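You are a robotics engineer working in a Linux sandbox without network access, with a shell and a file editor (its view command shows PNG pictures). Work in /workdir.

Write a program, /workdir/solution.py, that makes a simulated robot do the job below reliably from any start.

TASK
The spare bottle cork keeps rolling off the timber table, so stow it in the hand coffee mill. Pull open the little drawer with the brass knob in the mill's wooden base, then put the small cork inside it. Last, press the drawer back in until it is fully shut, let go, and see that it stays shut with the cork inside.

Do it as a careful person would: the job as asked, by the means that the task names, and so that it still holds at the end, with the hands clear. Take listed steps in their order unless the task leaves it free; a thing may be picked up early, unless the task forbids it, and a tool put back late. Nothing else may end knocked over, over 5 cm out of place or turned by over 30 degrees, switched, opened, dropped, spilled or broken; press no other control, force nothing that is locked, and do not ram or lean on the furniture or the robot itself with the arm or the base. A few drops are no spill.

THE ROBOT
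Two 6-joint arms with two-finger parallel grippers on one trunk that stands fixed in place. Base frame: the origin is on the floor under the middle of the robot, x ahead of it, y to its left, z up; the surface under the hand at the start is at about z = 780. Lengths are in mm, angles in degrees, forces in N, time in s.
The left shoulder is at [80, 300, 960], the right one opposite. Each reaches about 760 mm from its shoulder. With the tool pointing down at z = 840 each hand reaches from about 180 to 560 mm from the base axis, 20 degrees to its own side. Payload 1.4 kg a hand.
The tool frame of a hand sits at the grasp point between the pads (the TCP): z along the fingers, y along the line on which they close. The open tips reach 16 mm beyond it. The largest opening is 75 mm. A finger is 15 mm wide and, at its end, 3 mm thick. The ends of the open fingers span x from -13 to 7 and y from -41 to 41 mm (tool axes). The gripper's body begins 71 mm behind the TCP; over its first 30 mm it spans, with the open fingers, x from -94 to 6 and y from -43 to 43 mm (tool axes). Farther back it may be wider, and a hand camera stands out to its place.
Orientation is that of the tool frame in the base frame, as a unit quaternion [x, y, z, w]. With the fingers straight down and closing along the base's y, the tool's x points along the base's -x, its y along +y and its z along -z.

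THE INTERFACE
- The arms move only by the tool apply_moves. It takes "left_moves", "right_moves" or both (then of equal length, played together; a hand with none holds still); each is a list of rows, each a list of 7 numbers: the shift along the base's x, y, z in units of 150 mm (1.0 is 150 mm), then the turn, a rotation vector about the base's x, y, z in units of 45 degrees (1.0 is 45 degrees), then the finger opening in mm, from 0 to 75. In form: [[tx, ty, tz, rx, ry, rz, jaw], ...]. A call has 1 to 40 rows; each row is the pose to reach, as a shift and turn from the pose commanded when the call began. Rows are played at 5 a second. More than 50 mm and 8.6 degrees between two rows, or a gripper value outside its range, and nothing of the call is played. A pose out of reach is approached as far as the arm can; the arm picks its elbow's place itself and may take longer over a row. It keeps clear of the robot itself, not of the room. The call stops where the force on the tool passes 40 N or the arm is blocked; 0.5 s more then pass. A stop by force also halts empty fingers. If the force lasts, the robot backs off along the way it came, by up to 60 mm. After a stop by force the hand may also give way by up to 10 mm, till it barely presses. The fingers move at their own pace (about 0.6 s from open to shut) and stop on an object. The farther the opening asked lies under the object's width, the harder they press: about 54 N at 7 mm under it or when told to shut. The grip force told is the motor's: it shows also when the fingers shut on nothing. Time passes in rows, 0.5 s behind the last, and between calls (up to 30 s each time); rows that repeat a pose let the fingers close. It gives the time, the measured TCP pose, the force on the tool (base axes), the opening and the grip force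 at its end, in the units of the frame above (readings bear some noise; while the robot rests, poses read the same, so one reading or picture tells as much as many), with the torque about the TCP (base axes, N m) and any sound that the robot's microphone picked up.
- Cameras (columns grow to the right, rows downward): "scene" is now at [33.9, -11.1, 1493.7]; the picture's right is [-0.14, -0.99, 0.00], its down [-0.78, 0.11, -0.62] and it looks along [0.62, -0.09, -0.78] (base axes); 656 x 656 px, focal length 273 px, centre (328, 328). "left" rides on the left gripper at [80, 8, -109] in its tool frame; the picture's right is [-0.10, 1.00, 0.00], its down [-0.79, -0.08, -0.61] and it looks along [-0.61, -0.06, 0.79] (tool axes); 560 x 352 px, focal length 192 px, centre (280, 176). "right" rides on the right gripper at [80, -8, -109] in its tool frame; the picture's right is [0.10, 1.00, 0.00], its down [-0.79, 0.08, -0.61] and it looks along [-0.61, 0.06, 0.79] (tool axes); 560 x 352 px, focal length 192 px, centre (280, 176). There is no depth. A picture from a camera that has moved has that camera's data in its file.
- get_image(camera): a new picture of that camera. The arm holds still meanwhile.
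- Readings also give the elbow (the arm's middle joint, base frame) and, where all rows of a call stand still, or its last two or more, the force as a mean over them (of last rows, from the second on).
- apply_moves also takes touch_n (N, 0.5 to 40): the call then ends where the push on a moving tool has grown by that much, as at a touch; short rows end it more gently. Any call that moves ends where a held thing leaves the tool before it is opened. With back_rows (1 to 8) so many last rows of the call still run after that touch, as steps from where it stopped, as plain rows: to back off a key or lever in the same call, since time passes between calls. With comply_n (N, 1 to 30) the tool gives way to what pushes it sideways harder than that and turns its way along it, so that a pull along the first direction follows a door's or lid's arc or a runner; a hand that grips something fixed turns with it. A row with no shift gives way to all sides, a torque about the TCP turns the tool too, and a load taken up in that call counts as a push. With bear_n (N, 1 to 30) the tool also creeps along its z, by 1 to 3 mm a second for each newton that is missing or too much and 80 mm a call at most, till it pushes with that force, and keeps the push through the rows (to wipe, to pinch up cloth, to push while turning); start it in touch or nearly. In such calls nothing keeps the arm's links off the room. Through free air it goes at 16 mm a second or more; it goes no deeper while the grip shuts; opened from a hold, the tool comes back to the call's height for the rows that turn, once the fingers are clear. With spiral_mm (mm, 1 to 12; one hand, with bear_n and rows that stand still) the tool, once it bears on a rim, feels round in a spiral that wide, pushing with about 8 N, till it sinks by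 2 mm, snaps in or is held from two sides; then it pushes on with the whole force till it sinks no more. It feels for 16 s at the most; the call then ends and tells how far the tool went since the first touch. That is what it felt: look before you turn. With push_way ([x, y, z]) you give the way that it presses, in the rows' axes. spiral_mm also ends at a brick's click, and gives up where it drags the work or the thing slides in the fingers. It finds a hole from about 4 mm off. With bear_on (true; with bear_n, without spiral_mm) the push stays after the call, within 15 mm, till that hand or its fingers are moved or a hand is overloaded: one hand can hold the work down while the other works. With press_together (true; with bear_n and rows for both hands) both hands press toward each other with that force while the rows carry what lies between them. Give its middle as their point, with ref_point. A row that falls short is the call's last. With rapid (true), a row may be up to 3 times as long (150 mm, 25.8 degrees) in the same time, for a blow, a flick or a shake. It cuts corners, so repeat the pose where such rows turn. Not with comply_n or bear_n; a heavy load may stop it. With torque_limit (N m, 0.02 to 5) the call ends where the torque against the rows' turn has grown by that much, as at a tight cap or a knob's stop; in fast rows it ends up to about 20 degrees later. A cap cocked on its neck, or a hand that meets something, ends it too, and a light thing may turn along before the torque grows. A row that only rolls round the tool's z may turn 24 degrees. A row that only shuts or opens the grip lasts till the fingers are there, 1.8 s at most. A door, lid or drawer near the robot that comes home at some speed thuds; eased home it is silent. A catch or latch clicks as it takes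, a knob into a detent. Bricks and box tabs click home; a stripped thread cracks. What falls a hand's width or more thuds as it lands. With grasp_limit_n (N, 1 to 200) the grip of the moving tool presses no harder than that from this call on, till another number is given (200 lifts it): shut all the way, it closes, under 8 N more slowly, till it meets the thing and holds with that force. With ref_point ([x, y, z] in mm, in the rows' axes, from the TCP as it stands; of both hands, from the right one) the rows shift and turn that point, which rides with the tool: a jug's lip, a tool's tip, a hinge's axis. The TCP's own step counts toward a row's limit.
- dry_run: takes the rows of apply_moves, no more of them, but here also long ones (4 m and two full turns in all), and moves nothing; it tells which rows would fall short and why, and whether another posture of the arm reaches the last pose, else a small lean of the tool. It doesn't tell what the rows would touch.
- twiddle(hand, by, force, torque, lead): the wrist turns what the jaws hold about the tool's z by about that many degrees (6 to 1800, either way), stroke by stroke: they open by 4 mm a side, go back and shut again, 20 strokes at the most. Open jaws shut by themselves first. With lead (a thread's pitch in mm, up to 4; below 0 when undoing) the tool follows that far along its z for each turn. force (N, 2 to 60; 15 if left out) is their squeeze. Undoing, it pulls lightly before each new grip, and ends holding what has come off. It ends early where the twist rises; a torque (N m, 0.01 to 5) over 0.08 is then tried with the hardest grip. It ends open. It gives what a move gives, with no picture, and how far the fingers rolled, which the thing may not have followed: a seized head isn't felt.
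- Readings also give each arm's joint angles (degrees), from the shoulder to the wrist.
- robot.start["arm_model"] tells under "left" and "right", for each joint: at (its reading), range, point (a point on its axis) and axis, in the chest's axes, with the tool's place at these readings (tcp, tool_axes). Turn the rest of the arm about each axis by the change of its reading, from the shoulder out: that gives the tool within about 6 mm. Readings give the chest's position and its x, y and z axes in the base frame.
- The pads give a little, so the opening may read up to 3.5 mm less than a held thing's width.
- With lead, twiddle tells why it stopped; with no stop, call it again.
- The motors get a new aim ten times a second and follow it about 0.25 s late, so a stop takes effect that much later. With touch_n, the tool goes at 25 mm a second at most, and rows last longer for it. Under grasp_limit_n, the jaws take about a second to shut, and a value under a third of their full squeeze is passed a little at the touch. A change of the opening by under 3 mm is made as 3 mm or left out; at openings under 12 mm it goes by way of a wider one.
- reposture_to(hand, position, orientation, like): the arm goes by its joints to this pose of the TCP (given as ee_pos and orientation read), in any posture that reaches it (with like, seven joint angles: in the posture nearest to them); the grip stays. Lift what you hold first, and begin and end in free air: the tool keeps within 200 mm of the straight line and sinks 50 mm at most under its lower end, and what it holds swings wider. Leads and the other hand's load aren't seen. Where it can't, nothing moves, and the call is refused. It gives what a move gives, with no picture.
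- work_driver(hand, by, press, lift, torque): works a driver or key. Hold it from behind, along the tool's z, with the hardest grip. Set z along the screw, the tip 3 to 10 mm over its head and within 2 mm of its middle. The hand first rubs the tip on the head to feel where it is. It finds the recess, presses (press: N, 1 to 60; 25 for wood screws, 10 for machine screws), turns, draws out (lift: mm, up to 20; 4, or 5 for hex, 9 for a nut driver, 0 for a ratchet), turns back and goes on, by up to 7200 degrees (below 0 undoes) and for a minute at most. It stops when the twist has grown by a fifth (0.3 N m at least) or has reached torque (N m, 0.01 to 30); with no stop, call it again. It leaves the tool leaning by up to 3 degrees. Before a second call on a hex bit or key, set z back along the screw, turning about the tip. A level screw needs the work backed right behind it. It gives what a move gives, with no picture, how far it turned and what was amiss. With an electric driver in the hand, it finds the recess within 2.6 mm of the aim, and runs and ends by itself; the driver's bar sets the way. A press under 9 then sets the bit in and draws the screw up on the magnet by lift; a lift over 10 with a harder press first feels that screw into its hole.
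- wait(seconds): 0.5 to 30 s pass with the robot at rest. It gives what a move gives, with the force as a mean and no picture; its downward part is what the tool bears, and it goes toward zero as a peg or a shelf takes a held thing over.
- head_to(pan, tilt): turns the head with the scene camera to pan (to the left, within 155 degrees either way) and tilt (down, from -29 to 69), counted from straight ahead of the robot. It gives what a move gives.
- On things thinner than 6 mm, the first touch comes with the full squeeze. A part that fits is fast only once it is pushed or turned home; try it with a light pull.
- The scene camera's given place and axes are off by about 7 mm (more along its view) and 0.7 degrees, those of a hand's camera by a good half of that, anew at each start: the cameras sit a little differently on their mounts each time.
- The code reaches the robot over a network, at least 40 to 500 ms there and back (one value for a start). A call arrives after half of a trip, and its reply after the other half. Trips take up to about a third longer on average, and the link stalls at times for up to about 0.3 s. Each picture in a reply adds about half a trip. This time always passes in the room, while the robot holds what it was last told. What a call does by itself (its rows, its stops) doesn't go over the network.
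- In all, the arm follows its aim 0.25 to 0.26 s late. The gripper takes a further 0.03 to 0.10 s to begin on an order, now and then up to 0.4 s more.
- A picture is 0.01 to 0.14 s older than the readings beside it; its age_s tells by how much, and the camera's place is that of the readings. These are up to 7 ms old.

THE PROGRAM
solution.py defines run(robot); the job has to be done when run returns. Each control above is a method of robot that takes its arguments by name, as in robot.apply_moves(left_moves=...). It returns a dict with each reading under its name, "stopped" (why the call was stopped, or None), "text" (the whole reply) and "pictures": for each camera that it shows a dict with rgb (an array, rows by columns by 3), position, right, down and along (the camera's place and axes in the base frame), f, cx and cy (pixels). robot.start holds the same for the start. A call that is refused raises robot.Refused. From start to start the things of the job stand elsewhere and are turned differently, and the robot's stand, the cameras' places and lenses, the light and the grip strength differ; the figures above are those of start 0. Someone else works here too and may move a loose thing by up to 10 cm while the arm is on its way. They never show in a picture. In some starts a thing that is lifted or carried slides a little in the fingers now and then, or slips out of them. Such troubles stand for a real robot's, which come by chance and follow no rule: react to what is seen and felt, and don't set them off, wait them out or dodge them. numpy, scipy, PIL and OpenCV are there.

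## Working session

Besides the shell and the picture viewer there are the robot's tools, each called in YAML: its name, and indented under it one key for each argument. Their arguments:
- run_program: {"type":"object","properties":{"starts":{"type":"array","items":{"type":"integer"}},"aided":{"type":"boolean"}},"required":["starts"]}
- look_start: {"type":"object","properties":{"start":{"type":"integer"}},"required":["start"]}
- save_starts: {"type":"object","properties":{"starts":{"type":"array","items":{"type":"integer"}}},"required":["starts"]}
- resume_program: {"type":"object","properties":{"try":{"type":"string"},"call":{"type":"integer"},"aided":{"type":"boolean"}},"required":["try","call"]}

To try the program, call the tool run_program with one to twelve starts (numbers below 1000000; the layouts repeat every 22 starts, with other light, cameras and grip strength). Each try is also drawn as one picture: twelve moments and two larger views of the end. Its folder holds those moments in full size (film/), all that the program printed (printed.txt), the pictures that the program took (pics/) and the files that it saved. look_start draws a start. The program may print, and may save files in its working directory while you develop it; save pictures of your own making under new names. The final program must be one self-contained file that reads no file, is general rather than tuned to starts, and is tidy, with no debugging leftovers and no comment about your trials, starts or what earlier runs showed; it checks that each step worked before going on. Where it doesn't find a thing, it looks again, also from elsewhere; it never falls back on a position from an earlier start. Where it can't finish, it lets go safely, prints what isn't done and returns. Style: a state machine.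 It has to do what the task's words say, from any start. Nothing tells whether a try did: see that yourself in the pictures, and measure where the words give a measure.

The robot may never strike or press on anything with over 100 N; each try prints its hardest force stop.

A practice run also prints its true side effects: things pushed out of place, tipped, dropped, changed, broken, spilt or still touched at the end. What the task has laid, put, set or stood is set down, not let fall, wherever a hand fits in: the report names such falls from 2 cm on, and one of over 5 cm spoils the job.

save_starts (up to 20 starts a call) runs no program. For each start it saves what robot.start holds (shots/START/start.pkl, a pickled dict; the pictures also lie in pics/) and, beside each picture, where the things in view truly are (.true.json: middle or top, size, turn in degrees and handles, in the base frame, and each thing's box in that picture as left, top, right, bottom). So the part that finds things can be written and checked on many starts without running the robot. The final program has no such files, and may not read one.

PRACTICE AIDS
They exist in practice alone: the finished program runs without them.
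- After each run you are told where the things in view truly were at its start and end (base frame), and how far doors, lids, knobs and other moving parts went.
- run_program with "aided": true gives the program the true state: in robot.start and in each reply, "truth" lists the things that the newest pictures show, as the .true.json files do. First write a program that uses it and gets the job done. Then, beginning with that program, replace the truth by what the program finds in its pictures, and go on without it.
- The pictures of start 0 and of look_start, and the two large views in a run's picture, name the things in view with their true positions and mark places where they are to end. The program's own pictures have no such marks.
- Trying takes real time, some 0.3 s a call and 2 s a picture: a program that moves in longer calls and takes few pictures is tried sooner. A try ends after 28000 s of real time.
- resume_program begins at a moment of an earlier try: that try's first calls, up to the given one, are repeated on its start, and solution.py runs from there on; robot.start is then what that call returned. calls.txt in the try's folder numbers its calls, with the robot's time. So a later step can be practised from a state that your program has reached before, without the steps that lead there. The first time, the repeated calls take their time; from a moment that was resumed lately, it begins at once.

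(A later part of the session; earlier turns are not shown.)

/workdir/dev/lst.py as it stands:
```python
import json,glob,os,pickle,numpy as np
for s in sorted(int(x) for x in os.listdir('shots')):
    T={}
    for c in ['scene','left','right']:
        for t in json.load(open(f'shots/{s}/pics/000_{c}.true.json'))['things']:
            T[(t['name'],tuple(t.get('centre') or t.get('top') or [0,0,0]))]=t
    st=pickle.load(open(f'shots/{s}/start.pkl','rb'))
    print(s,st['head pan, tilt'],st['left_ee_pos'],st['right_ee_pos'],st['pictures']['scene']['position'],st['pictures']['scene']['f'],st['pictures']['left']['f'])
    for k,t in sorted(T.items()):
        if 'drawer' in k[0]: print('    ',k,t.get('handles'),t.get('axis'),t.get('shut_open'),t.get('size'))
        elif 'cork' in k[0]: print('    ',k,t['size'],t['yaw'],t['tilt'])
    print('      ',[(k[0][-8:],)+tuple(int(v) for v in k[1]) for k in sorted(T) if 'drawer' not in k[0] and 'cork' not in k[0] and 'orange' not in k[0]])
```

View /workdir/dev/m1.png

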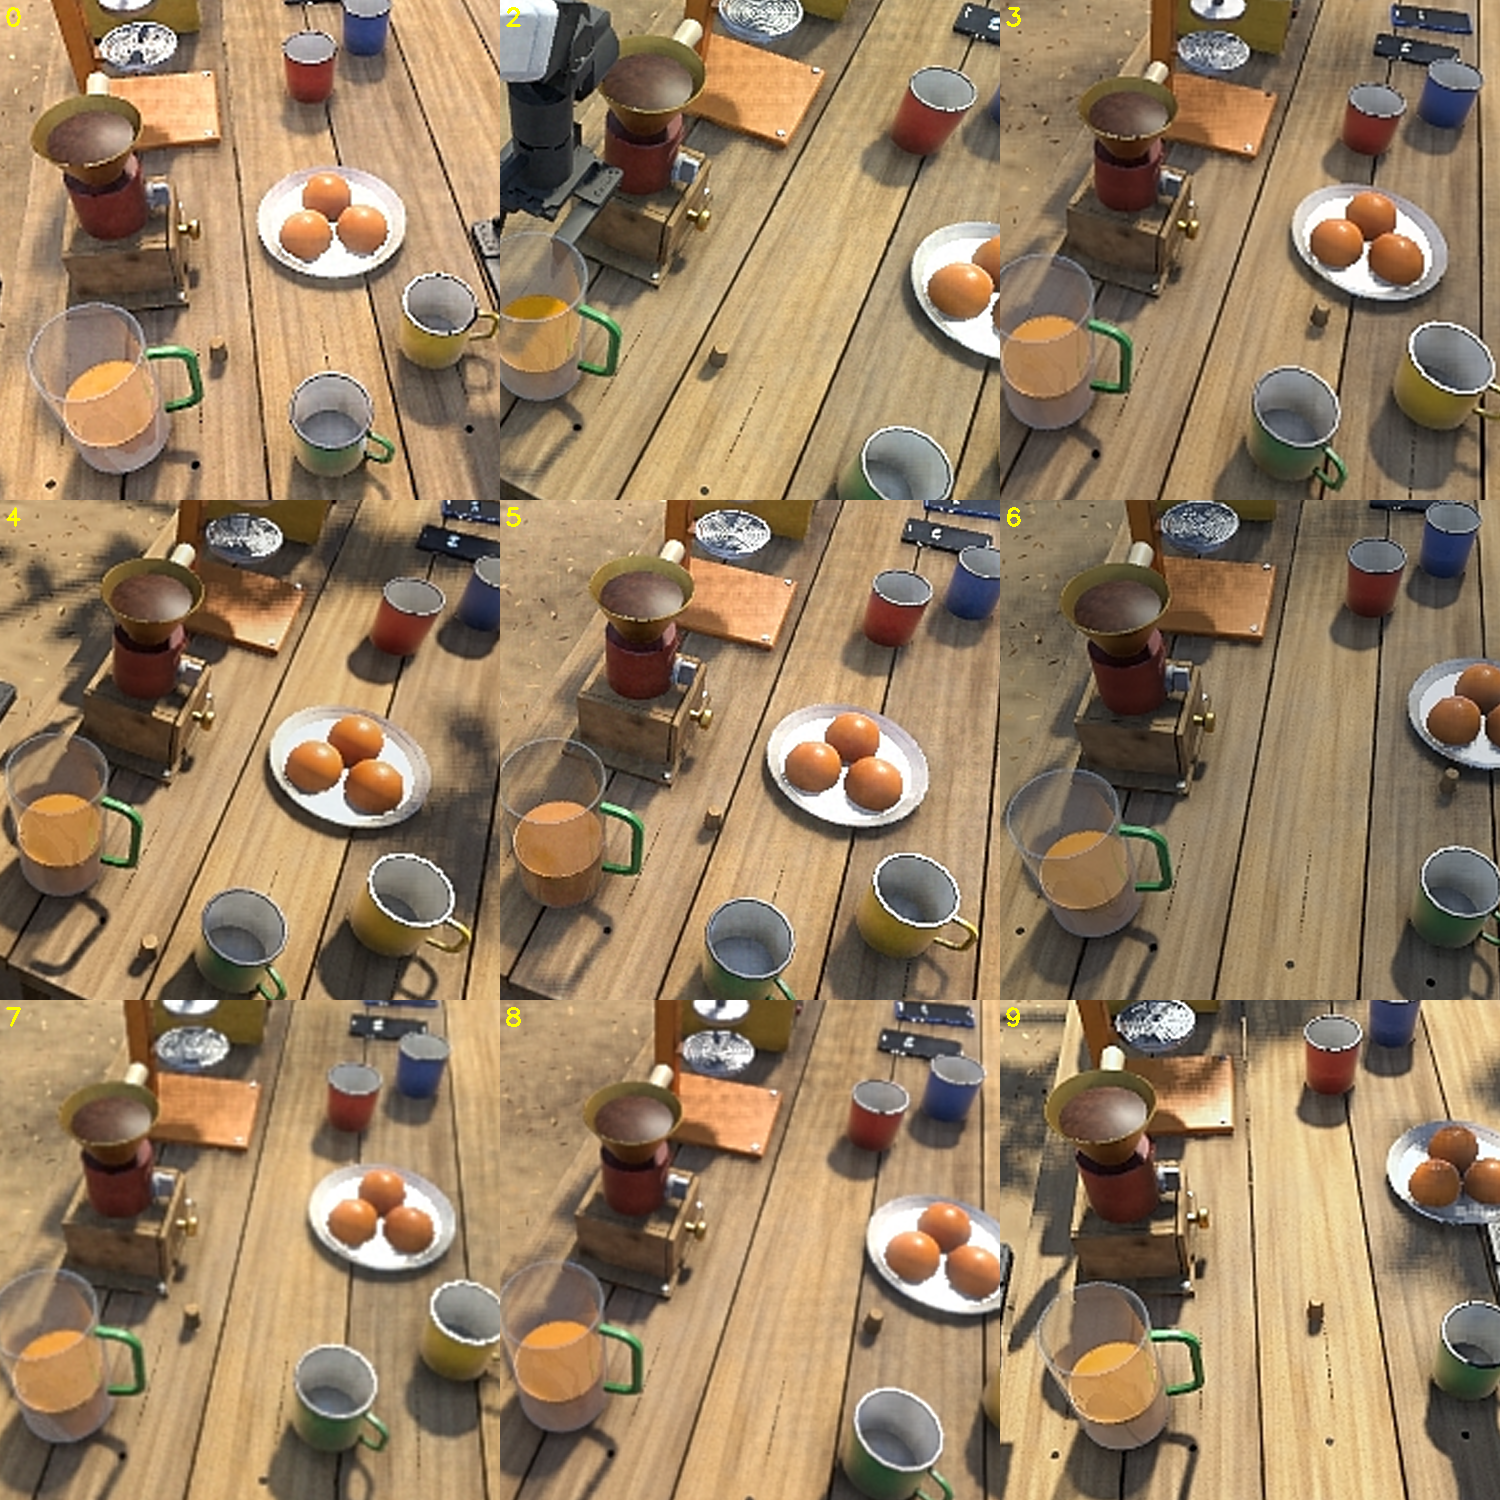

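View /workdir/dev/m2.png

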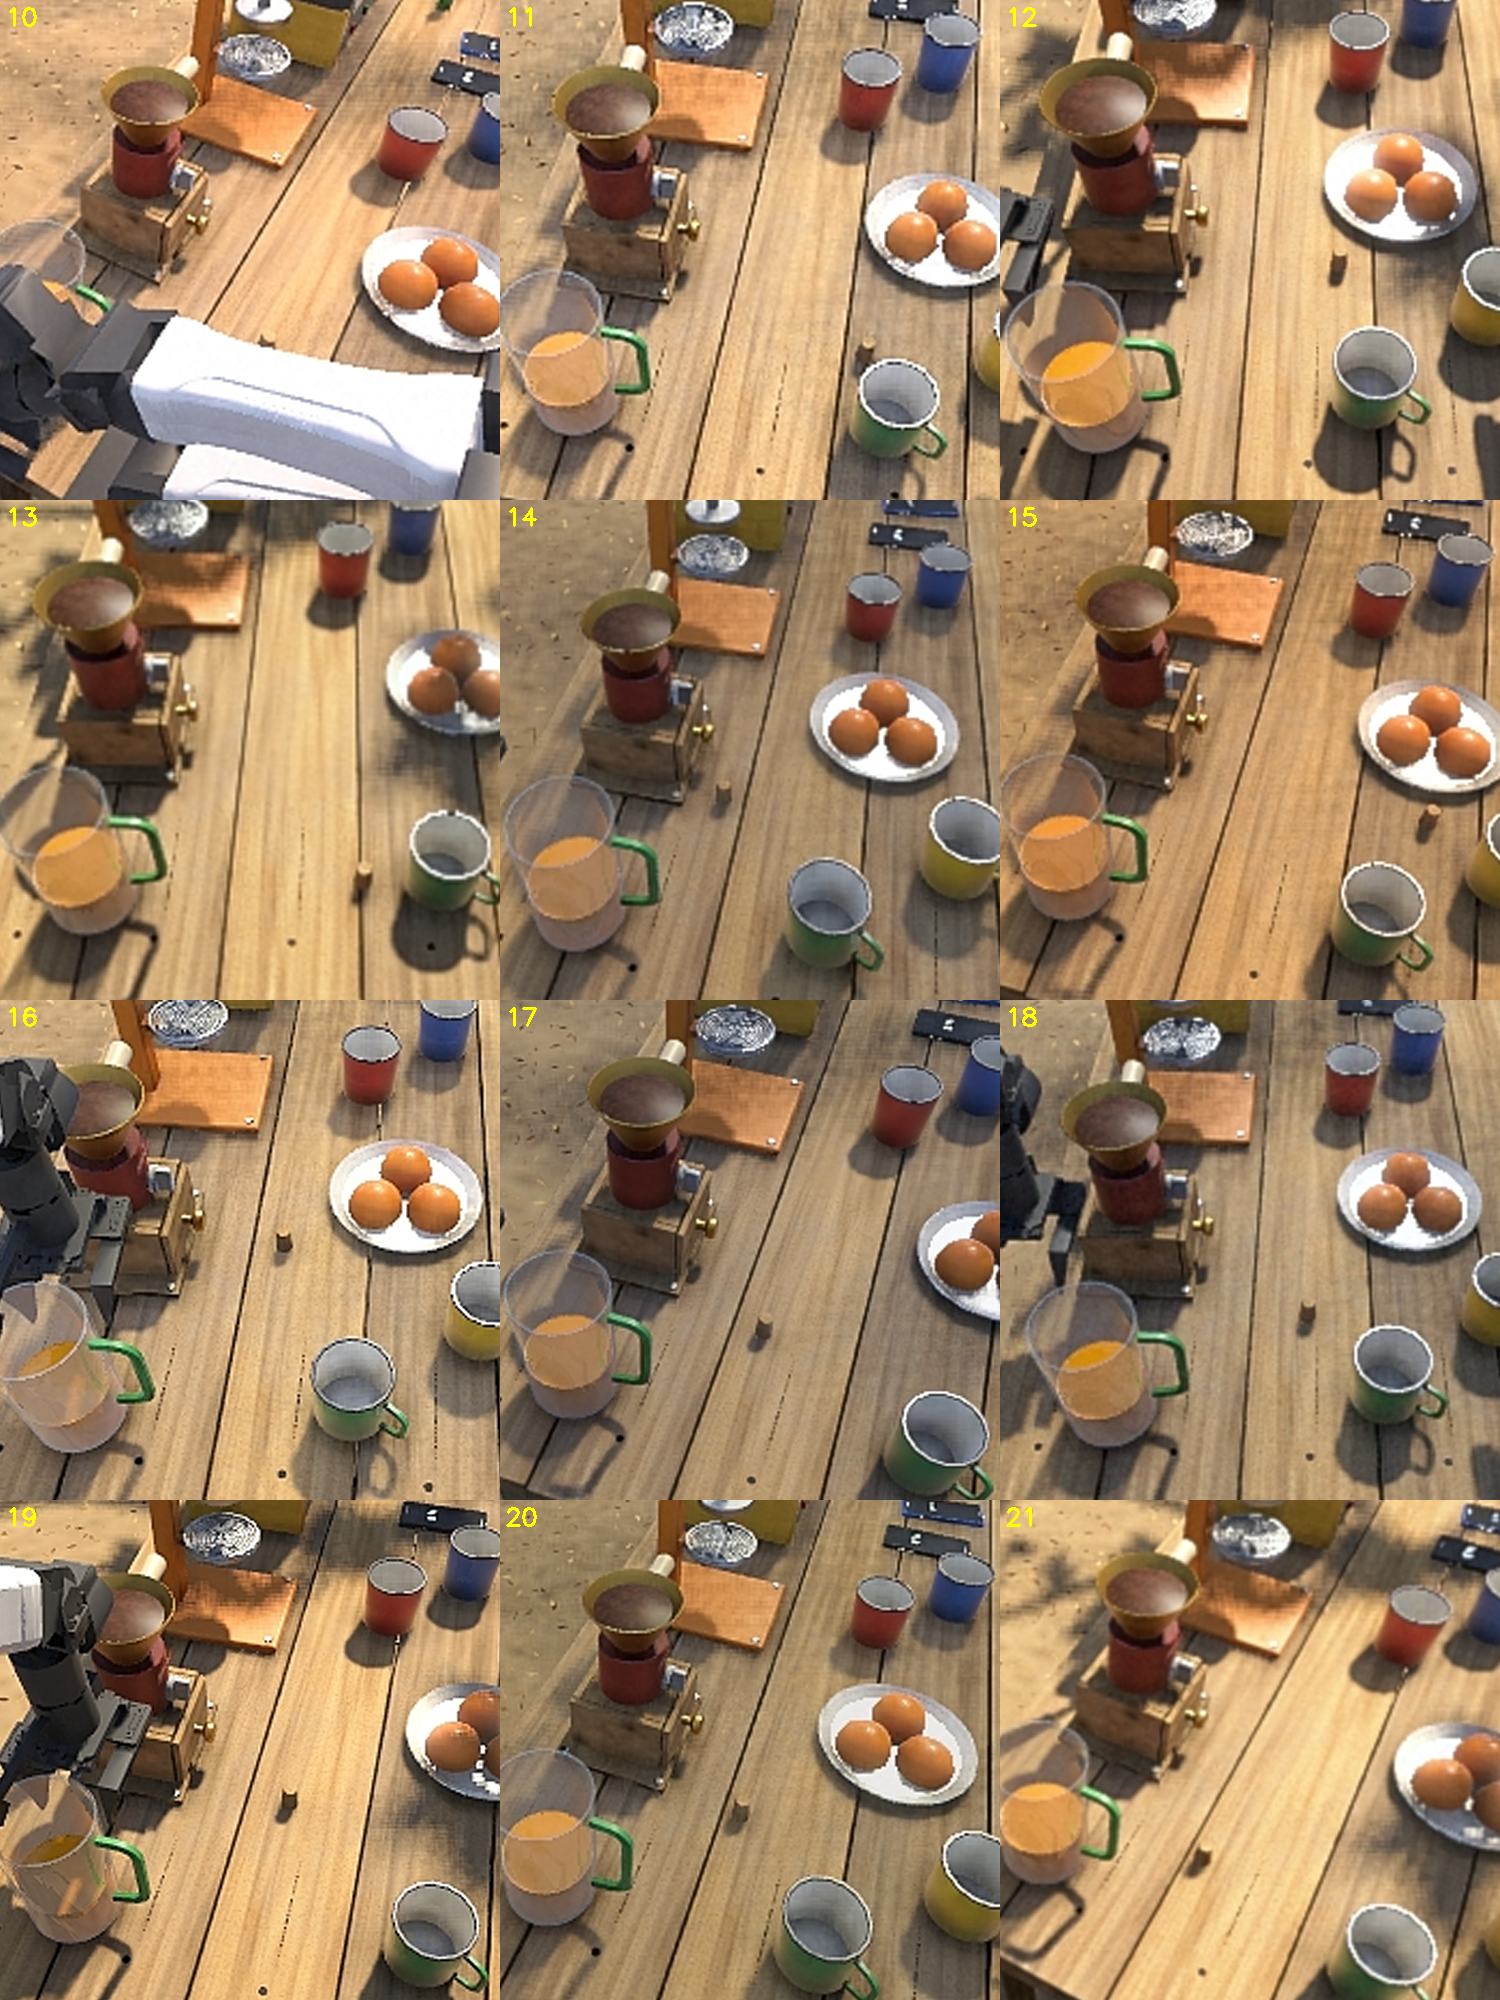

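look_start:
  start: 10

```text
time_s: 0.0
left_ee_pos: [243.5, 312.0, 876.6]
left_orientation: [0.123, 0.934, 0.044, 0.334]
left_wrist_force: [0.3, -0.2, 0.0]
left_torque: [0.02, 0.0, -0.01]
left_finger_gap: 75.0
left_grip_force: 0.1
left_joint angles: [-0.2, -51.2, 0.0, 163.2, 28.6, 89.9, -15.2]
left_elbow: [-126.1, 299.0, 1125.1]
right_ee_pos: [242.9, -312.8, 875.1]
right_orientation: [-0.127, 0.932, -0.047, 0.336]
right_wrist_force: [-0.5, -0.8, 0.4]
right_torque: [0.0, -0.02, 0.04]
right_finger_gap: 75.0
right_grip_force: 0.0
right_joint angles: [-0.2, -51.8, 0.0, 163.8, 28.3, 90.0, -15.8]
right_elbow: [-128.0, -298.9, 1123.1]
chest position: [-0.1, -0.1, 959.9]
chest axes: [[1.0, 0.0, 0.0], [0.0, 1.0, 0.0], [0.0, 0.0, 1.0]]
head pan, tilt: [-57.8, 45.4]
pictures: runs/003_start10/pics/000_scene.png, runs/003_start10/pics/000_right.png, runs/003_start10/pics/000_left.png
```

View /workdir/runs/003_start10/pics/000_scene.png

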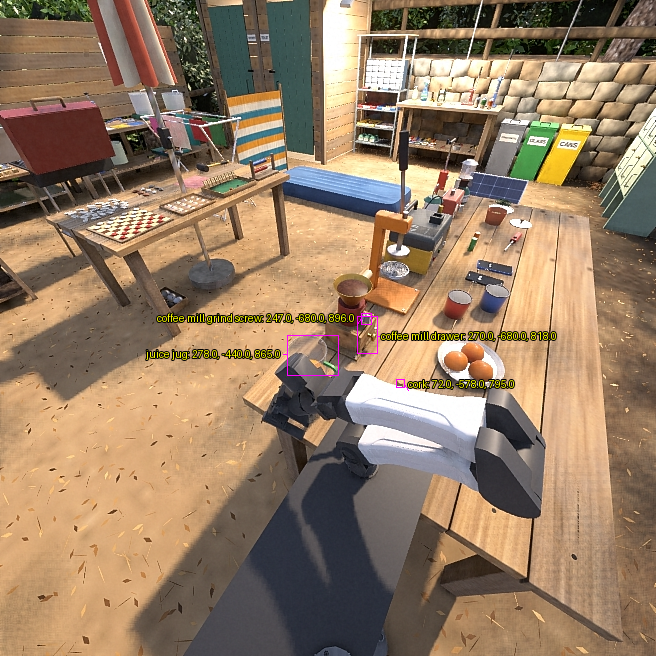

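save_starts:
  starts: [45,67,89,111,46,54,76,40,41,42,43,1001,100001,500003]

```text
shots/45: start.pkl, pics/000_scene.true.json, pics/000_right.true.json, pics/000_left.true.json
shots/67: start.pkl, pics/000_scene.true.json, pics/000_right.true.json, pics/000_left.true.json
start 89: the simulator could not run this start; take another
shots/111: start.pkl, pics/000_scene.true.json, pics/000_right.true.json, pics/000_left.true.json
shots/46: start.pkl, pics/000_scene.true.json, pics/000_right.true.json, pics/000_left.true.json
shots/54: start.pkl, pics/000_scene.true.json, pics/000_right.true.json, pics/000_left.true.json
shots/76: start.pkl, pics/000_scene.true.json, pics/000_right.true.json, pics/000_left.true.json
shots/40: start.pkl, pics/000_scene.true.json, pics/000_right.true.json, pics/000_left.true.json
shots/41: start.pkl, pics/000_scene.true.json, pics/000_right.true.json, pics/000_left.true.json
shots/42: start.pkl, pics/000_scene.true.json, pics/000_right.true.json, pics/000_left.true.json
shots/43: start.pkl, pics/000_scene.true.json, pics/000_right.true.json, pics/000_left.true.json
shots/1001: start.pkl, pics/000_scene.true.json, pics/000_right.true.json, pics/000_left.true.json
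shots/100001: start.pkl, pics/000_scene.true.json, pics/000_right.true.json, pics/000_left.true.json
shots/500003: start.pkl, pics/000_scene.true.json, pics/000_right.true.json, pics/000_left.true.json
```

```bash
cd /workdir && python3 dev/lst.py | awk '/^(45|67|111|46|54|76|1001|100001|500003) /{p=1;print;next} /^[0-9]/{p=0} p'; python3 - <<'E'
import cv2,numpy as np
ims=[]
for s,c in [(2,'left'),(12,'left'),(16,'left'),(18,'left'),(0,'right'),(9,'right')]:
    im=cv2.imread(f'shots/{s}/pics/000_{c}.png')[::-1,::-1]
    ims.append(cv2.resize(im,None,fx=1.5,fy=1.5,interpolation=cv2.INTER_CUBIC))
cv2.imwrite('dev/m1.png',np.vstack([np.hstack(ims[i:i+2]) for i in range(0,6,2)]))
E
```

```text
45 [20.8, 54.1] [397.6, 299.8, 894.7] [397.3, -303.1, 884.0] [  26.7   27.7 1490.2] 259.9 192.3
     ('coffee mill drawer', (580.0, 170.0, 818.0)) [[580.0, 109.0, 828.0]] [0.0, -1.0, 0.0] [0.0, 85.0] None
     ('coffee mill drawer', (580.0, 192.0, 798.0)) None None None [84.0, 90.0]
     ('cork', (483.0, 71.0, 795.0)) [22.0, 21.0, 30.0] -107.0 0
       [('ll crank', 659, 200, 957), ('nd screw', 580, 147, 896), ('amel mug', 361, -130, 820), ('amel mug', 476, -273, 820), ('el plate', 680, -167, 789), ('uice jug', 340, 178, 865)]
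46 [22.3, 60.9] [403.6, 298.8, 886.8] [398.3, -300.5, 884.6] [  18.4   26.4 1481.3] 318.1 192.3
     ('coffee mill drawer', (580.0, 220.0, 818.0)) [[580.0, 159.0, 828.0]] [0.0, -1.0, 0.0] [0.0, 85.0] None
     ('cork', (439.0, 74.0, 795.0)) [22.0, 21.0, 30.0] -66.0 0
       [('ll crank', 659, 250, 957), ('nd screw', 580, 197, 896), ('amel mug', 361, -144, 820), ('amel mug', 476, -287, 820), ('el plate', 680, -181, 789), ('uice jug', 340, 228, 865)]
54 [-55.9, 48.4] [243.4, 311.8, 876.8] [242.9, -312.6, 874.9] [ 1.0000e+00 -6.9400e+01  1.4981e+03] 264.8 192.3
     ('coffee mill drawer', (270.0, -680.0, 818.0)) [[209.0, -680.0, 828.0]] [-1.0, 0.0, 0.0] [0.0, 85.0] None
     ('cork', (72.0, -578.0, 795.0)) [22.0, 21.0, 30.0] -125.0 0
       [('nd screw', 247, -680, 896), ('uice jug', 278, -440, 865)]
67 [16.8, 50.6] [393.9, 299.9, 895.1] [397.2, -299.7, 884.0] [  32.1   23.6 1495. ] 276.1 192.3
     ('coffee mill drawer', (580.0, 170.0, 818.0)) [[580.0, 109.0, 828.0]] [0.0, -1.0, 0.0] [0.0, 85.0] None
     ('coffee mill drawer', (580.0, 192.0, 798.0)) None None None [84.0, 90.0]
     ('cork', (483.0, 71.0, 795.0)) [22.0, 21.0, 30.0] -107.0 0
       [('ll crank', 659, 200, 957), ('nd screw', 580, 147, 896), ('amel mug', 361, -130, 820), ('amel mug', 476, -273, 820), ('el plate', 680, -167, 789), ('uice jug', 340, 178, 865)]
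76 [-56.7, 51.9] [243.5, 311.8, 876.5] [243.0, -312.8, 875.0] [  -2.   -67.1 1493.1] 245.9 192.3
     ('coffee mill drawer', (270.0, -680.0, 818.0)) [[209.0, -680.0, 828.0]] [-1.0, 0.0, 0.0] [0.0, 85.0] None
       [('nd screw', 247, -680, 896), ('uice jug', 278, -440, 865)]
111 [21.0, 44.1] [393.7, 302.6, 895.2] [397.2, -303.0, 884.0] [  36.1   31.5 1504.7] 281.9 192.3
     ('coffee mill drawer', (580.0, 170.0, 818.0)) [[580.0, 109.0, 828.0]] [0.0, -1.0, 0.0] [0.0, 85.0] None
     ('coffee mill drawer', (580.0, 192.0, 798.0)) None None None [84.0, 90.0]
     ('cork', (483.0, 71.0, 795.0)) [22.0, 21.0, 30.0] -107.0 0
       [('ll crank', 659, 200, 957), ('nd screw', 580, 147, 896), ('amel mug', 361, -130, 820), ('amel mug', 476, -273, 820), ('el plate', 680, -167, 789), ('uice jug', 340, 178, 865)]
1001 [-0.2, 60.0] [379.5, 409.6, 885.5] [397.1, -299.7, 884.0] [ 2.4700e+01 -2.0000e-01  1.4824e+03] 270.4 192.3
     ('coffee mill drawer', (630.0, 220.0, 818.0)) [[630.0, 159.0, 828.0]] [0.0, -1.0, 0.0] [0.0, 85.0] None
     ('cork', (515.0, -74.0, 795.0)) [22.0, 21.0, 30.0] 163.0 0
       [('ll crank', 709, 250, 957), ('nd screw', 630, 197, 896), ('amel mug', 411, -118, 820), ('amel mug', 526, -261, 820), ('el plate', 730, -155, 789), ('uice jug', 390, 228, 865)]
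100001 [-2.6, 48.7] [379.4, 409.2, 885.8] [397.1, -301.4, 884.0] [  37.5   -3.7 1497.8] 268.2 192.3
     ('coffee mill drawer', (630.0, 220.0, 818.0)) [[630.0, 159.0, 828.0]] [0.0, -1.0, 0.0] [0.0, 85.0] None
     ('cork', (515.0, -74.0, 795.0)) [22.0, 21.0, 30.0] 163.0 0
       [('ll crank', 709, 250, 957), ('nd screw', 630, 197, 896), ('amel mug', 411, -118, 820), ('amel mug', 526, -261, 820), ('el plate', 730, -155, 789), ('uice jug', 390, 228, 865)]
500003 [6.3, 58.5] [398.1, 301.3, 886.1] [397.3, -302.4, 885.1] [  26.2    7.9 1484.4] 245.8 192.3
     ('coffee mill drawer', (630.0, 120.0, 818.0)) [[630.0, 59.0, 828.0]] [0.0, -1.0, 0.0] [0.0, 85.0] None
     ('cork', (510.0, -73.0, 795.0)) [22.0, 21.0, 30.0] 131.0 0
       [('ll crank', 709, 150, 957), ('nd screw', 630, 97, 896), ('amel mug', 411, -252, 820), ('amel mug', 526, -395, 820), ('el plate', 730, -289, 789), ('uice jug', 390, 128, 865)]
```

View /workdir/dev/m1.png

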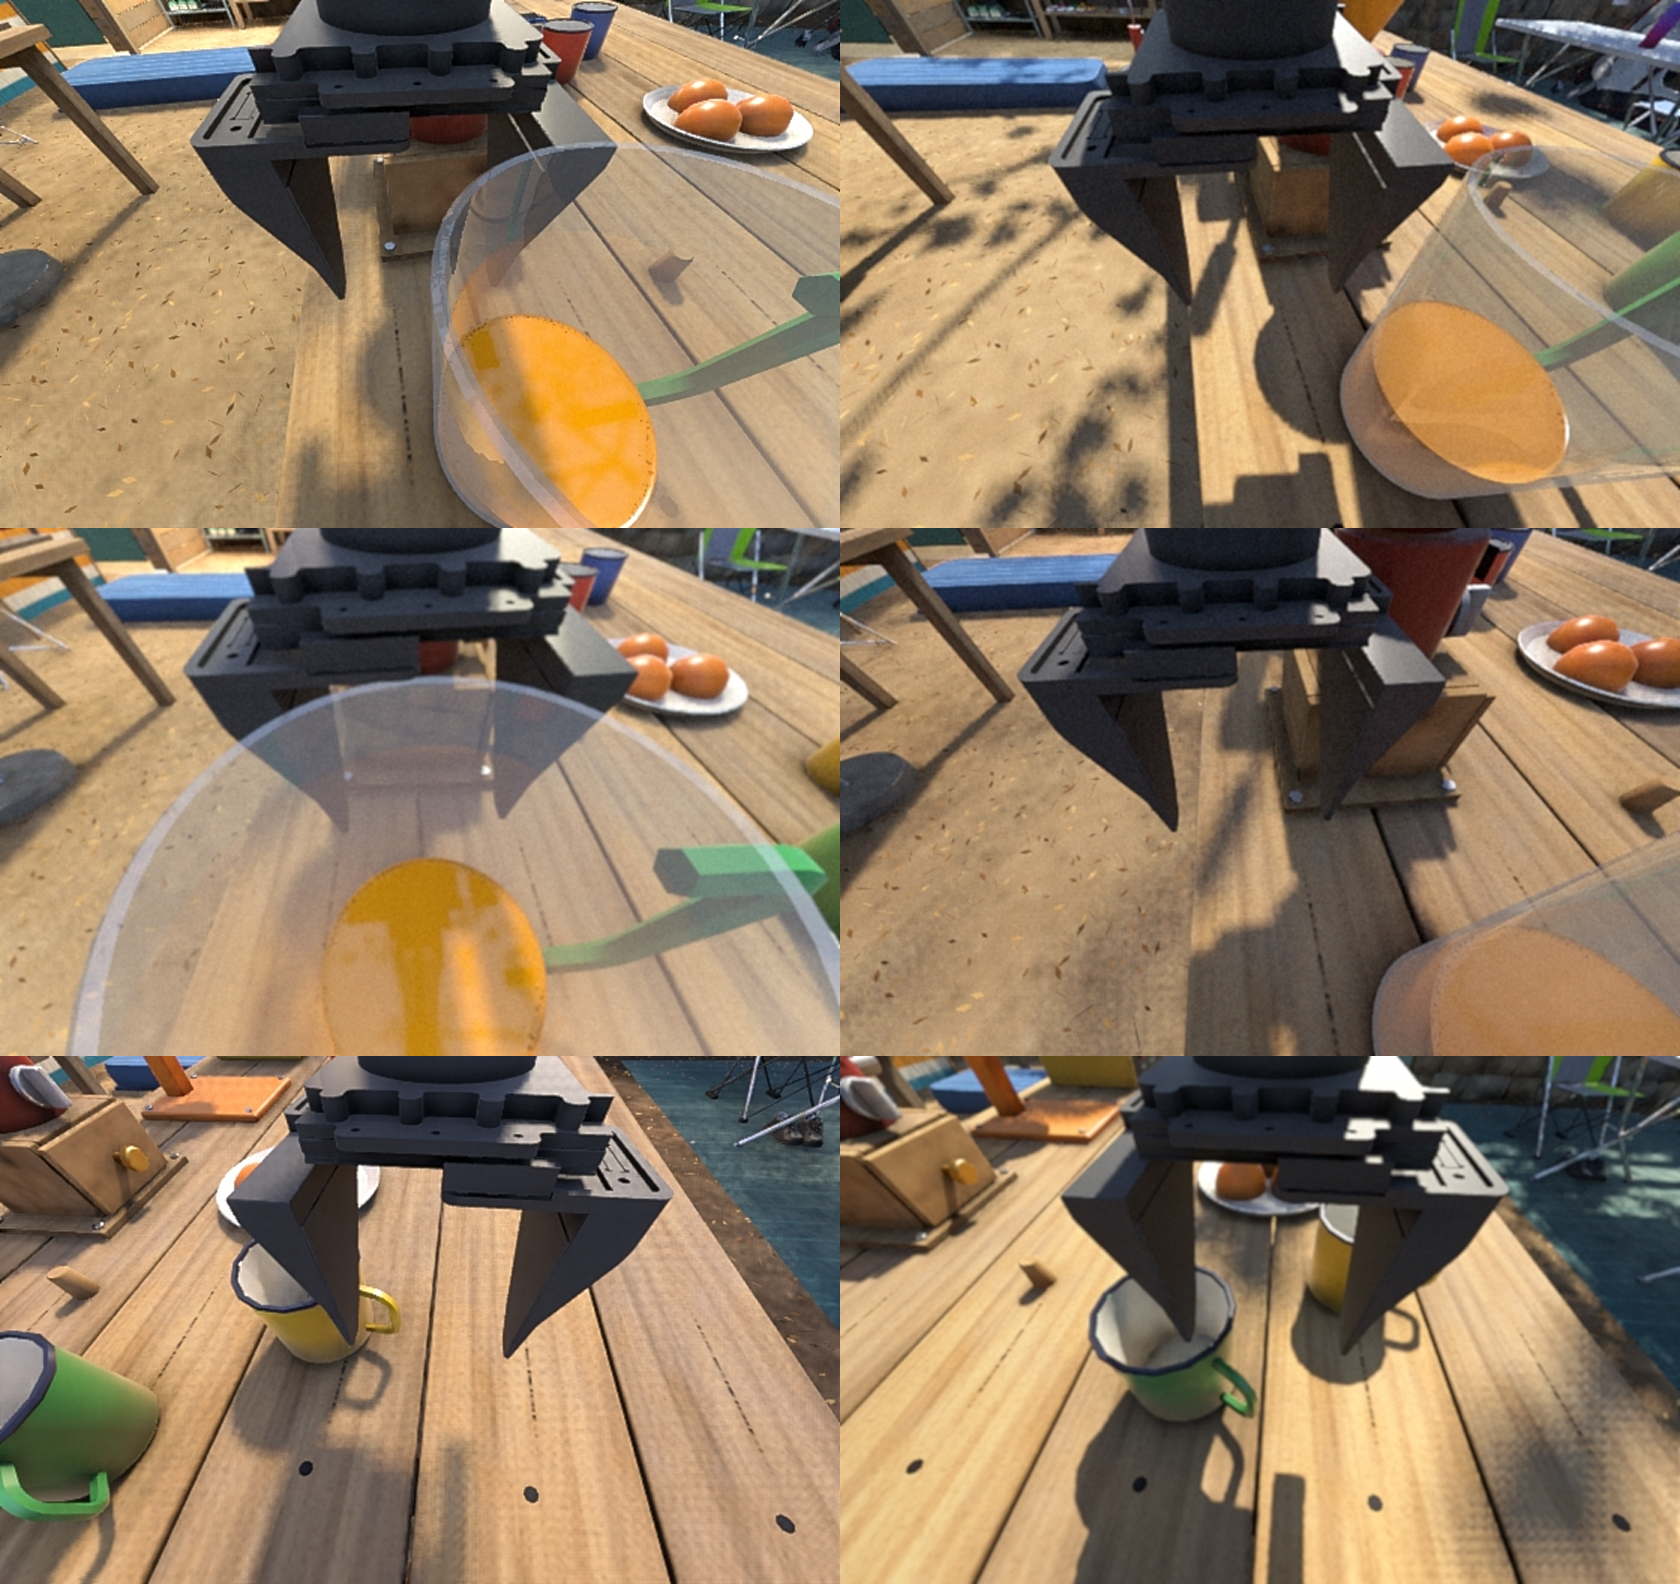

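```bash
cd /workdir && cat > dev/kin.py <<'E'
import numpy as np
import cv2
from scipy.spatial.transform import Rotation

TABLE_Z = 780.0
UP = np.array([0.0, 0.0, 1.0])


def unit(v):
    v = np.asarray(v, float)
    return v / np.maximum(np.linalg.norm(v, axis=-1, keepdims=True), 1e-9)


def pose(rotation, position):
    rotation, position = np.asarray(rotation, float), np.asarray(position, float)
    out = np.zeros(np.broadcast_shapes(rotation.shape[:-2], position.shape[:-1]) + (4, 4))
    out[..., :3, :3], out[..., :3, 3], out[..., 3, 3] = rotation, position, 1.0
    return out


def turn(vector_deg):
    return Rotation.from_rotvec(vector_deg, degrees=True).as_matrix()


def turn_of(rotation):
    return Rotation.from_matrix(rotation).as_rotvec(degrees=True)


def apply(frame, points):
    return np.asarray(points, float) @ frame[:3, :3].T + frame[:3, 3]


def shifted(frame, shift):
    return pose(frame[..., :3, :3], frame[..., :3, 3] + shift)


class Kinematics:
    """Closed-form kinematics of one arm: a turret, three pitch joints, a yaw and a roll."""

    UPPER, FORE, FORE_BEND, WRIST = 264.0, 252.2, 13.77, 74.0
    TCP = np.array([44.0, 0.0, 166.6])

    def __init__(self, side, start):
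        model = start["arm_model"][side]
        self.sign = 1.0 if side == "left" else -1.0
        self.limits = np.delete(np.array(model["range"]), 2, axis=0)
        self.base = np.array([*model["point"][0][:2], 0.0]) + start["chest position"]

    def forward(self, joints):
        """Tool poses and the chain shoulder, elbow, wrist, hand for joints of shape (n, 6)."""
        q = np.radians(np.atleast_2d(joints)).T[..., None]
        heading = -self.sign * q[0]
        out = np.cos(heading) * [1, 0, 0] + np.sin(heading) * [0, 1, 0]
        across = np.cross(UP, out)

        def way(angle):
            return np.sin(angle) * out + np.cos(angle) * UP

        shoulder = self.base + 20.0 * out
        elbow = shoulder + self.UPPER * way(q[1])
        wrist = elbow + self.FORE * way(q[1] + q[2] - np.radians(self.FORE_BEND))
        pitch = q[1] + q[2] + q[3]
        hand = wrist + self.WRIST * way(pitch)
        yaw, roll = self.sign * (q[4] - np.pi / 2), -self.sign * q[5]
        z = np.cos(yaw) * way(pitch) + np.sin(yaw) * across
        x0 = way(pitch + np.pi / 2)
        x = np.cos(roll) * x0 + np.sin(roll) * np.cross(z, x0)
        axes = np.stack([x, np.cross(z, x), z], axis=-1)
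        return pose(axes, hand + axes @ self.TCP), np.stack([shoulder, elbow, wrist, hand], axis=1)

    def inverse(self, tools):
        """Joints (n, 6) for tool poses, and how many degrees they keep from their limits."""
        tools = tools.reshape(-1, 4, 4)
        x, z = tools[:, :3, 0], tools[:, :3, 2]
        hand = tools[:, :3, 3] - tools[:, :3, :3] @ self.TCP - self.base
        out = unit(hand * [1, 1, 0])
        pitch = np.arctan2((z * out).sum(1), z[:, 2]) % (2 * np.pi)
        yaw = np.arcsin(np.clip((z * np.cross(UP, out)).sum(1), -1, 1))
        x0 = np.cos(pitch)[:, None] * out - np.sin(pitch)[:, None] * UP
        roll = np.arctan2((x * np.cross(z, x0)).sum(1), (x * x0).sum(1))
        ahead = (hand * out).sum(1) - 20.0 - self.WRIST * np.sin(pitch)
        above = hand[:, 2] - self.WRIST * np.cos(pitch)
        fold = (ahead ** 2 + above ** 2 - self.UPPER ** 2 - self.FORE ** 2) / (2 * self.UPPER * self.FORE)
        bend = np.arccos(np.clip(fold, -1, 1))
        lift = np.arctan2(ahead, above) - np.arctan2(self.FORE * np.sin(bend), self.UPPER + self.FORE * np.cos(bend))
        elbow = bend + np.radians(self.FORE_BEND)
        joints = np.degrees(np.stack([-self.sign * np.arctan2(out[:, 1], out[:, 0]), lift, elbow,
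                                      pitch - lift - elbow, np.pi / 2 + self.sign * yaw, -self.sign * roll], axis=1))
        spare = np.minimum(joints - self.limits[:, 0], self.limits[:, 1] - joints).min(1)
        return joints, np.minimum(spare, np.degrees(bend) - 20.0)
E
cat > dev/t1.py <<'E'
import sys;sys.path.insert(0,'dev')
from kin import *
import pickle
np.set_printoptions(precision=2,suppress=True,linewidth=150)
for s in [0,3,10,18,21]:
    st=pickle.load(open(f'shots/{s}/start.pkl','rb'))
    for side in ['left','right']:
        k=Kinematics(side,st)
        q=np.delete(st[side+'_joint angles'],2)
        T,ch=k.forward(q)
        R=Rotation.from_quat(st[side+'_orientation']).as_matrix()
        print(s,side,T[0,:3,3]-st[side+'_ee_pos'],turn_of(T[0,:3,:3]@R.T),ch[0,1]-st[side+'_elbow'],k.inverse(pose(R,st[side+'_ee_pos']))[0]-q)
        c=st['pictures'][side]
        print('     cam',R.T@(c['position']-st[side+'_ee_pos']),(R.T@np.stack([c['right'],c['down'],c['along']],1)).T.round(4).tolist())
E
python3 dev/t1.py
```

```text
0 left [-0.    0.06  0.22] [0.06 0.03 0.  ] [-0.68 -0.27 -0.25] [[-0.02 -0.02  0.07 -0.08 -0.06 -0.02]]
     cam [  79.56    8.36 -109.37] [[-0.0981, 0.9952, -0.001], [-0.7879, -0.0784, -0.6107], [-0.6078, -0.059, 0.7919]]
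0 right [-0.36  0.04 -0.26] [-0.06  0.03 -0.  ] [ 0.03  0.27 -0.26] [[-0.03  0.03 -0.11  0.05 -0.06 -0.03]]
     cam [  79.06   -7.45 -109.07] [[0.097, 0.9952, -0.0004], [-0.7875, 0.0766, -0.6116], [-0.6087, 0.0596, 0.7911]]
3 left [ 0.04  0.18 -0.19] [-0.03  0.05 -0.03] [-0.16  0.73 -0.42] [[ 0.03 -0.08  0.06 -0.04  0.01  0.06]]
     cam [  79.55    8.37 -109.35] [[-0.098, 0.9952, 0.0006], [-0.7887, -0.0774, -0.6098], [-0.6069, -0.0603, 0.7925]]
3 right [ 0.09 -0.11 -0.12] [-0.02  0.03  0.  ] [-0.27  0.47 -0.06] [[ 0.01 -0.05  0.05 -0.02 -0.02  0.01]]
     cam [  78.96   -7.68 -109.13] [[0.0987, 0.9952, 0.0014], [-0.7888, 0.0791, -0.6096], [-0.6067, 0.0591, 0.7927]]
10 left [ 0.14 -0.21 -0.26] [ 0.05 -0.05 -0.02] [0.26 0.25 0.22] [[-0.16 -0.01 -0.08  0.14 -0.13 -0.09]]
     cam [  79.86    8.1  -109.25] [[-0.0962, 0.9953, 0.0017], [-0.7871, -0.0751, -0.6123], [-0.6093, -0.0602, 0.7907]]
10 right [ 0.21  0.08 -0.2 ] [-0.05 -0.03  0.06] [ 0.43 -0.55  0.06] [[-0.07 -0.05 -0.06  0.14 -0.04  0.03]]
     cam [  79.14   -7.38 -109.19] [[0.0997, 0.9951, 0.002], [-0.7875, 0.0801, -0.6111], [-0.6084, 0.0593, 0.7915]]
18 left [-0.59  0.01 -0.46] [-0.01  0.14 -0.11] [-0.42  0.2   0.44] [[-0.   -0.01 -0.11 -0.02  0.01  0.11]]
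     cam [  79.73    8.68 -109.26] [[-0.0976, 0.9953, 0.0002], [-0.7883, -0.0771, -0.6104], [-0.6075, -0.0598, 0.7921]]
18 right [-0.38  0.05  0.01] [-0.05 -0.07  0.13] [-0.17  0.47 -0.56] [[-0.04  0.15 -0.21  0.13 -0.04  0.09]]
     cam [  79.43   -7.77 -108.87] [[0.0997, 0.995, -0.0002], [-0.787, 0.0786, -0.6119], [-0.6089, 0.0611, 0.7909]]
21 left [-0.14  0.13 -0.22] [ 0.05  0.   -0.03] [ 0.11  0.64 -0.43] [[ 0.01  0.02 -0.08  0.1  -0.03  0.04]]
     cam [  79.79    8.26 -109.39] [[-0.0989, 0.9951, -0.0007], [-0.7856, -0.0785, -0.6138], [-0.6109, -0.0603, 0.7894]]
21 right [-0.03 -0.3  -0.17] [0.04 0.07 0.03] [-0.3  -0.52  0.46] [[ 0.06 -0.07  0.06 -0.06  0.04  0.09]]
     cam [  78.79   -7.76 -109.35] [[0.0978, 0.9952, -0.0009], [-0.7868, 0.0768, -0.6125], [-0.6094, 0.0606, 0.7906]]
```

```bash
cd /workdir && cat > dev/xbase.py <<'E'

import pickle
np.set_printoptions(precision=1,suppress=True,linewidth=170)
def aim(az,pitch,roll=0):
    a,p=np.radians([az,pitch])
    z=np.array([np.cos(p)*np.cos(a),np.cos(p)*np.sin(a),-np.sin(p)])
    y=np.array([-np.sin(a),np.cos(a),0]); x=np.cross(y,z)
    return np.stack([x,y,z],1)@turn([0,0,roll])
class X:
    def __init__(s,robot):
        s.r=robot; s.last=robot.start; s.k={h:Kinematics(h,robot.start) for h in('left','right')}; s.jaw={'left':75,'right':75}; s.log=[]
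    def T(s,h): return pose(Rotation.from_quat(s.last[h+'_orientation']).as_matrix(),s.last[h+'_ee_pos'])
    def q(s,h): return np.delete(s.last[h+'_joint angles'],2)
    def play(s,h,Ts,**kw):
        T0=s.T(h)
        for i in range(0,len(Ts),40):
            rows=[[*map(float,(T[:3,3]-T0[:3,3])/150),*map(float,turn_of(T[:3,:3]@T0[:3,:3].T)/45),s.jaw[h]] for T in Ts[i:i+40]]
            s.last=s.r.apply_moves(**{h+'_moves':rows},**kw); T0=Ts[i:i+40][-1]
            if s.last['stopped']: break
        T=s.T(h)
        print(h,'t',s.last['time_s'],'at',T[:3,3],'err',T[:3,3]-Ts[-1][:3,3],turn_of(T[:3,:3]@Ts[-1][:3,:3].T),'F',s.last[h+'_wrist_force'],'gap',s.last[h+'_finger_gap'],s.last[h+'_grip_force'],s.q(h),s.last['stopped'],list(s.last['pictures']))
    def jmove(s,h,T):
        q1,sp=s.k[h].inverse(T); q0=s.q(h)
        if sp[0]<0: print('unreachable',q1,sp); return False
        T0=s.T(h)
        n=int(max(np.abs(q1[0]-q0).max()/4,np.linalg.norm(T[:3,3]-T0[:3,3])/25,np.linalg.norm(turn_of(T[:3,:3]@T0[:3,:3].T))/5))+2
        s.play(h,list(s.k[h].forward(np.linspace(q0,q1[0],n+1)[1:])[0])); return True
    def line(s,h,T,step=20,hold=0,**kw):
        T0=s.T(h); rv=turn_of(T[:3,:3]@T0[:3,:3].T); d=T[:3,3]-T0[:3,3]
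        n=int(max(np.linalg.norm(d)/step,np.linalg.norm(rv)/5))+1
        s.play(h,[pose(turn(rv*t)@T0[:3,:3],T0[:3,3]+d*t) for t in list(np.arange(1,n+1)/n)+[1]*hold],**kw)
    def pic(s,c,tag=''):
        r=s.r.get_image(camera=c)
        s.log.append(dict(tag=tag,cam=c,pic=r['pictures'][c],truth=r.get('truth'),read={k:v for k,v in s.last.items() if k not in('pictures','truth','text')}))
        return r
    def save(s): pickle.dump(s.log,open('log.pkl','wb'))
E
cat > dev/x1.py <<'E'

def run(robot):
    x=X(robot)
    th=robot.start['truth']; print(type(th), th if isinstance(th,dict) else th[:2])
    K=np.array([630,59,828.])
    x.line('left',shifted(x.T('left'),[0,0,110]))
    print(x.last['text'])
    x.line('right',shifted(x.T('right'),[0,0,90]))
    r=x.pic('scene'); print(r['text'],r.keys())
    for az,p,d,dz in [(50,40,220,0),(70,35,200,20),(85,30,150,30),(60,20,150,90),(75,45,110,0),(90,45,80,0),(70,45,60,0)]:
        R=aim(az,p)
        if x.jmove('right',pose(R,K+[0,0,dz]-d*R[:,2])): x.pic('right','mill')
    R=aim(50,40); x.jmove('right',pose(R,K-250*R[:,2]))
    x.jmove('right',pose(aim(0,50),[400,-330,1050]))
    x.jmove('left',pose(aim(0,50),[430,330,1080]))
    x.jmove('left',pose(aim(-35,20),[420,50,1150])); x.pic('scene','hand')
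    x.jmove('right',pose(aim(80,10),[330,-100,1230])); x.pic('right','hand'); 
    x.jmove('left',pose(aim(-35,20,90),[420,50,1200])); x.pic('scene','hand'); x.pic('right','hand')
    x.jaw['left']=0
    x.jmove('left',pose(aim(-35,20,0),[420,50,1150])); x.pic('scene','hand');x.pic('left','closed')
    x.jaw['left']=75
    x.jmove('right',pose(aim(0,50),[400,-330,1050]))
    for az,p,d,ro in [(0,50,220,0),(20,45,180,0),(30,45,140,0),(30,45,140,-50),(30,45,100,-50)]:
        R=aim(az,p,ro)
        if x.jmove('left',pose(R,K-[0,20,0]-d*R[:,2])): x.pic('left','mill')
    x.pic('scene')
    x.save()
E
cat dev/kin.py dev/xbase.py dev/x1.py > solution.py; cat > dev/t2.py <<'E'
import sys;sys.path.insert(0,'.')
from solution import *
st=pickle.load(open('shots/0/start.pkl','rb'))
K=np.array([630,59,828.])
k=Kinematics('right',st)
for az,p,d,dz in [(50,40,220,0),(70,35,200,20),(85,30,150,30),(60,20,150,90),(75,45,110,0),(90,45,80,0),(70,45,60,0)]:
    R=aim(az,p);T=pose(R,K+[0,0,dz]-d*R[:,2]);print(k.inverse(T),apply(T,[80,0,-109]))
print(k.inverse(pose(aim(80,10),[330,-100,1230])))
k=Kinematics('left',st)
for az,p,d,ro in [(0,50,220,0),(20,45,180,0),(30,45,140,0),(30,45,140,-50),(30,45,100,-50)]:
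    R=aim(az,p,ro);T=pose(R,K-[0,20,0]-d*R[:,2]);print(k.inverse(T),apply(T,[80,0,-109]),R[:,0],R[:,1])
E
python3 dev/t2.py
```

```text
(array([[ 21.1,  23.3,  89.8,  20.6,  68.3, -19.5]]), array([56.1])) [ 434.9 -173.5  978.2]
(array([[ 11.9,  40.1,  65.7,  37.2,  46. , -42.6]]), array([31.9])) [ 527.7 -222.   959.7]
(array([[ 11.1,  72.4,  13.8,  68.2,  33.7, -60. ]]), array([-20.])) [ 607.  -204.3  918.2]
(array([[ 14.9,  27.8,  97.3,  -7.9,  48.3, -18.9]]), array([46.3])) [ 494.6 -175.5  931.4]
(array([[ 20.8,  72.6,  13.8,  63.3,  55. , -44.5]]), array([-20.])) [ 575.3 -145.2  926.3]
(array([[ 20.7,  75.8,  13.8,  71. ,  48.6, -61.8]]), array([-20.])) [ 630.  -131.2  905.1]
(array([[ 24.3,  76.9,  13.8,  54.4,  59.6, -35.9]]), array([-20.])) [ 569.8 -106.5  890.9]
(array([[ 10.7, -13.5,  89.2,  40.8,  22.9, -24.7]]), array([20.9]))
(array([[ 36.3,  29.1,  69.4,  47.4, 112.4,  29.4]]), array([35.7])) [ 357.2   39.  1028.6] [-0.8  0.  -0.6] [0. 1. 0.]
(array([[ 42.2,  48.2,  47.5,  59.3, 128.7,  53.2]]), array([13.7])) [384.8 -50.2 975.8] [-0.7 -0.2 -0.7] [-0.3  0.9  0. ]
(array([[ 40.8,  69.5,  13.8,  78.6, 131.9,  63.8]]), array([-20.])) [428.5 -77.3 947.5] [-0.6 -0.4 -0.7] [-0.5  0.9  0. ]
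(array([[ 40.8,  53. ,  47.1,  61.7, 131.9, 113.7]]), array([4.3])) [ 476.7 -120.3  967.7] [-0.  -0.9 -0.5] [-0.8  0.3 -0.5]
(array([[ 37.8,  55.4,  49.3,  54.6, 130.9, 110. ]]), array([8.])) [ 501.2 -106.1  939.4] [-0.  -0.9 -0.5] [-0.8  0.3 -0.5]
```

```bash
cd /workdir && python3 - <<'E'
import re
s=open('dev/x1.py').read()
s=s.replace("""for az,p,d,dz in [(50,40,220,0),(70,35,200,20),(85,30,150,30),(60,20,150,90),(75,45,110,0),(90,45,80,0),(70,45,60,0)]:
        R=aim(az,p)""","""for az,p,d,dz,ro in [(50,40,220,0,0),(70,35,200,20,0),(85,25,150,40,-40),(60,20,150,90,0),(70,35,110,0,-40),(75,30,70,10,-70),(55,35,50,0,-70),(40,40,80,0,0)]:
        R=aim(az,p,ro)""")
open('dev/x1.py','w').write(s)
s=open('dev/t2.py').read()
s=s.replace("""for az,p,d,dz in [(50,40,220,0),(70,35,200,20),(85,30,150,30),(60,20,150,90),(75,45,110,0),(90,45,80,0),(70,45,60,0)]:
    R=aim(az,p)""","""for az,p,d,dz,ro in [(50,40,220,0,0),(70,35,200,20,0),(85,25,150,40,-40),(60,20,150,90,0),(70,35,110,0,-40),(75,30,70,10,-70),(55,35,50,0,-70),(40,40,80,0,0)]:
    R=aim(az,p,ro)""")
open('dev/t2.py','w').write(s)
E
cat dev/kin.py dev/xbase.py dev/x1.py > solution.py; python3 dev/t2.py | head -8
```

```text
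(array([[ 21.1,  23.3,  89.8,  20.6,  68.3, -19.5]]), array([56.1])) [ 434.9 -173.5  978.2]
(array([[ 11.9,  40.1,  65.7,  37.2,  46. , -42.6]]), array([31.9])) [ 527.7 -222.   959.7]
(array([[  9.8,  55.8,  50.5,  44.9,  28.8, -97.9]]), array([16.7])) [ 658.5 -205.1  921.9]
(array([[ 14.9,  27.8,  97.3,  -7.9,  48.3, -18.9]]), array([46.3])) [ 494.6 -175.5  931.4]
(array([[ 20.2,  46.7,  73.8,  16.9,  51.3, -74.2]]), array([40.])) [ 604.9 -160.2  903.4]
(array([[  20.5,   52. ,   75.4,    7.4,   45.2, -105. ]]), array([13.])) [ 659.  -123.4  903.8]
(array([[ 29.1,  50.1,  82. ,  -4.1,  69. , -85.6]]), array([32.4])) [ 607.9 -103.7  896.8]
(array([[29.8, 48. , 71.6, 10.9, 82.2, -6.6]]), array([37.8])) [479.7 -67.1 888.2]
```

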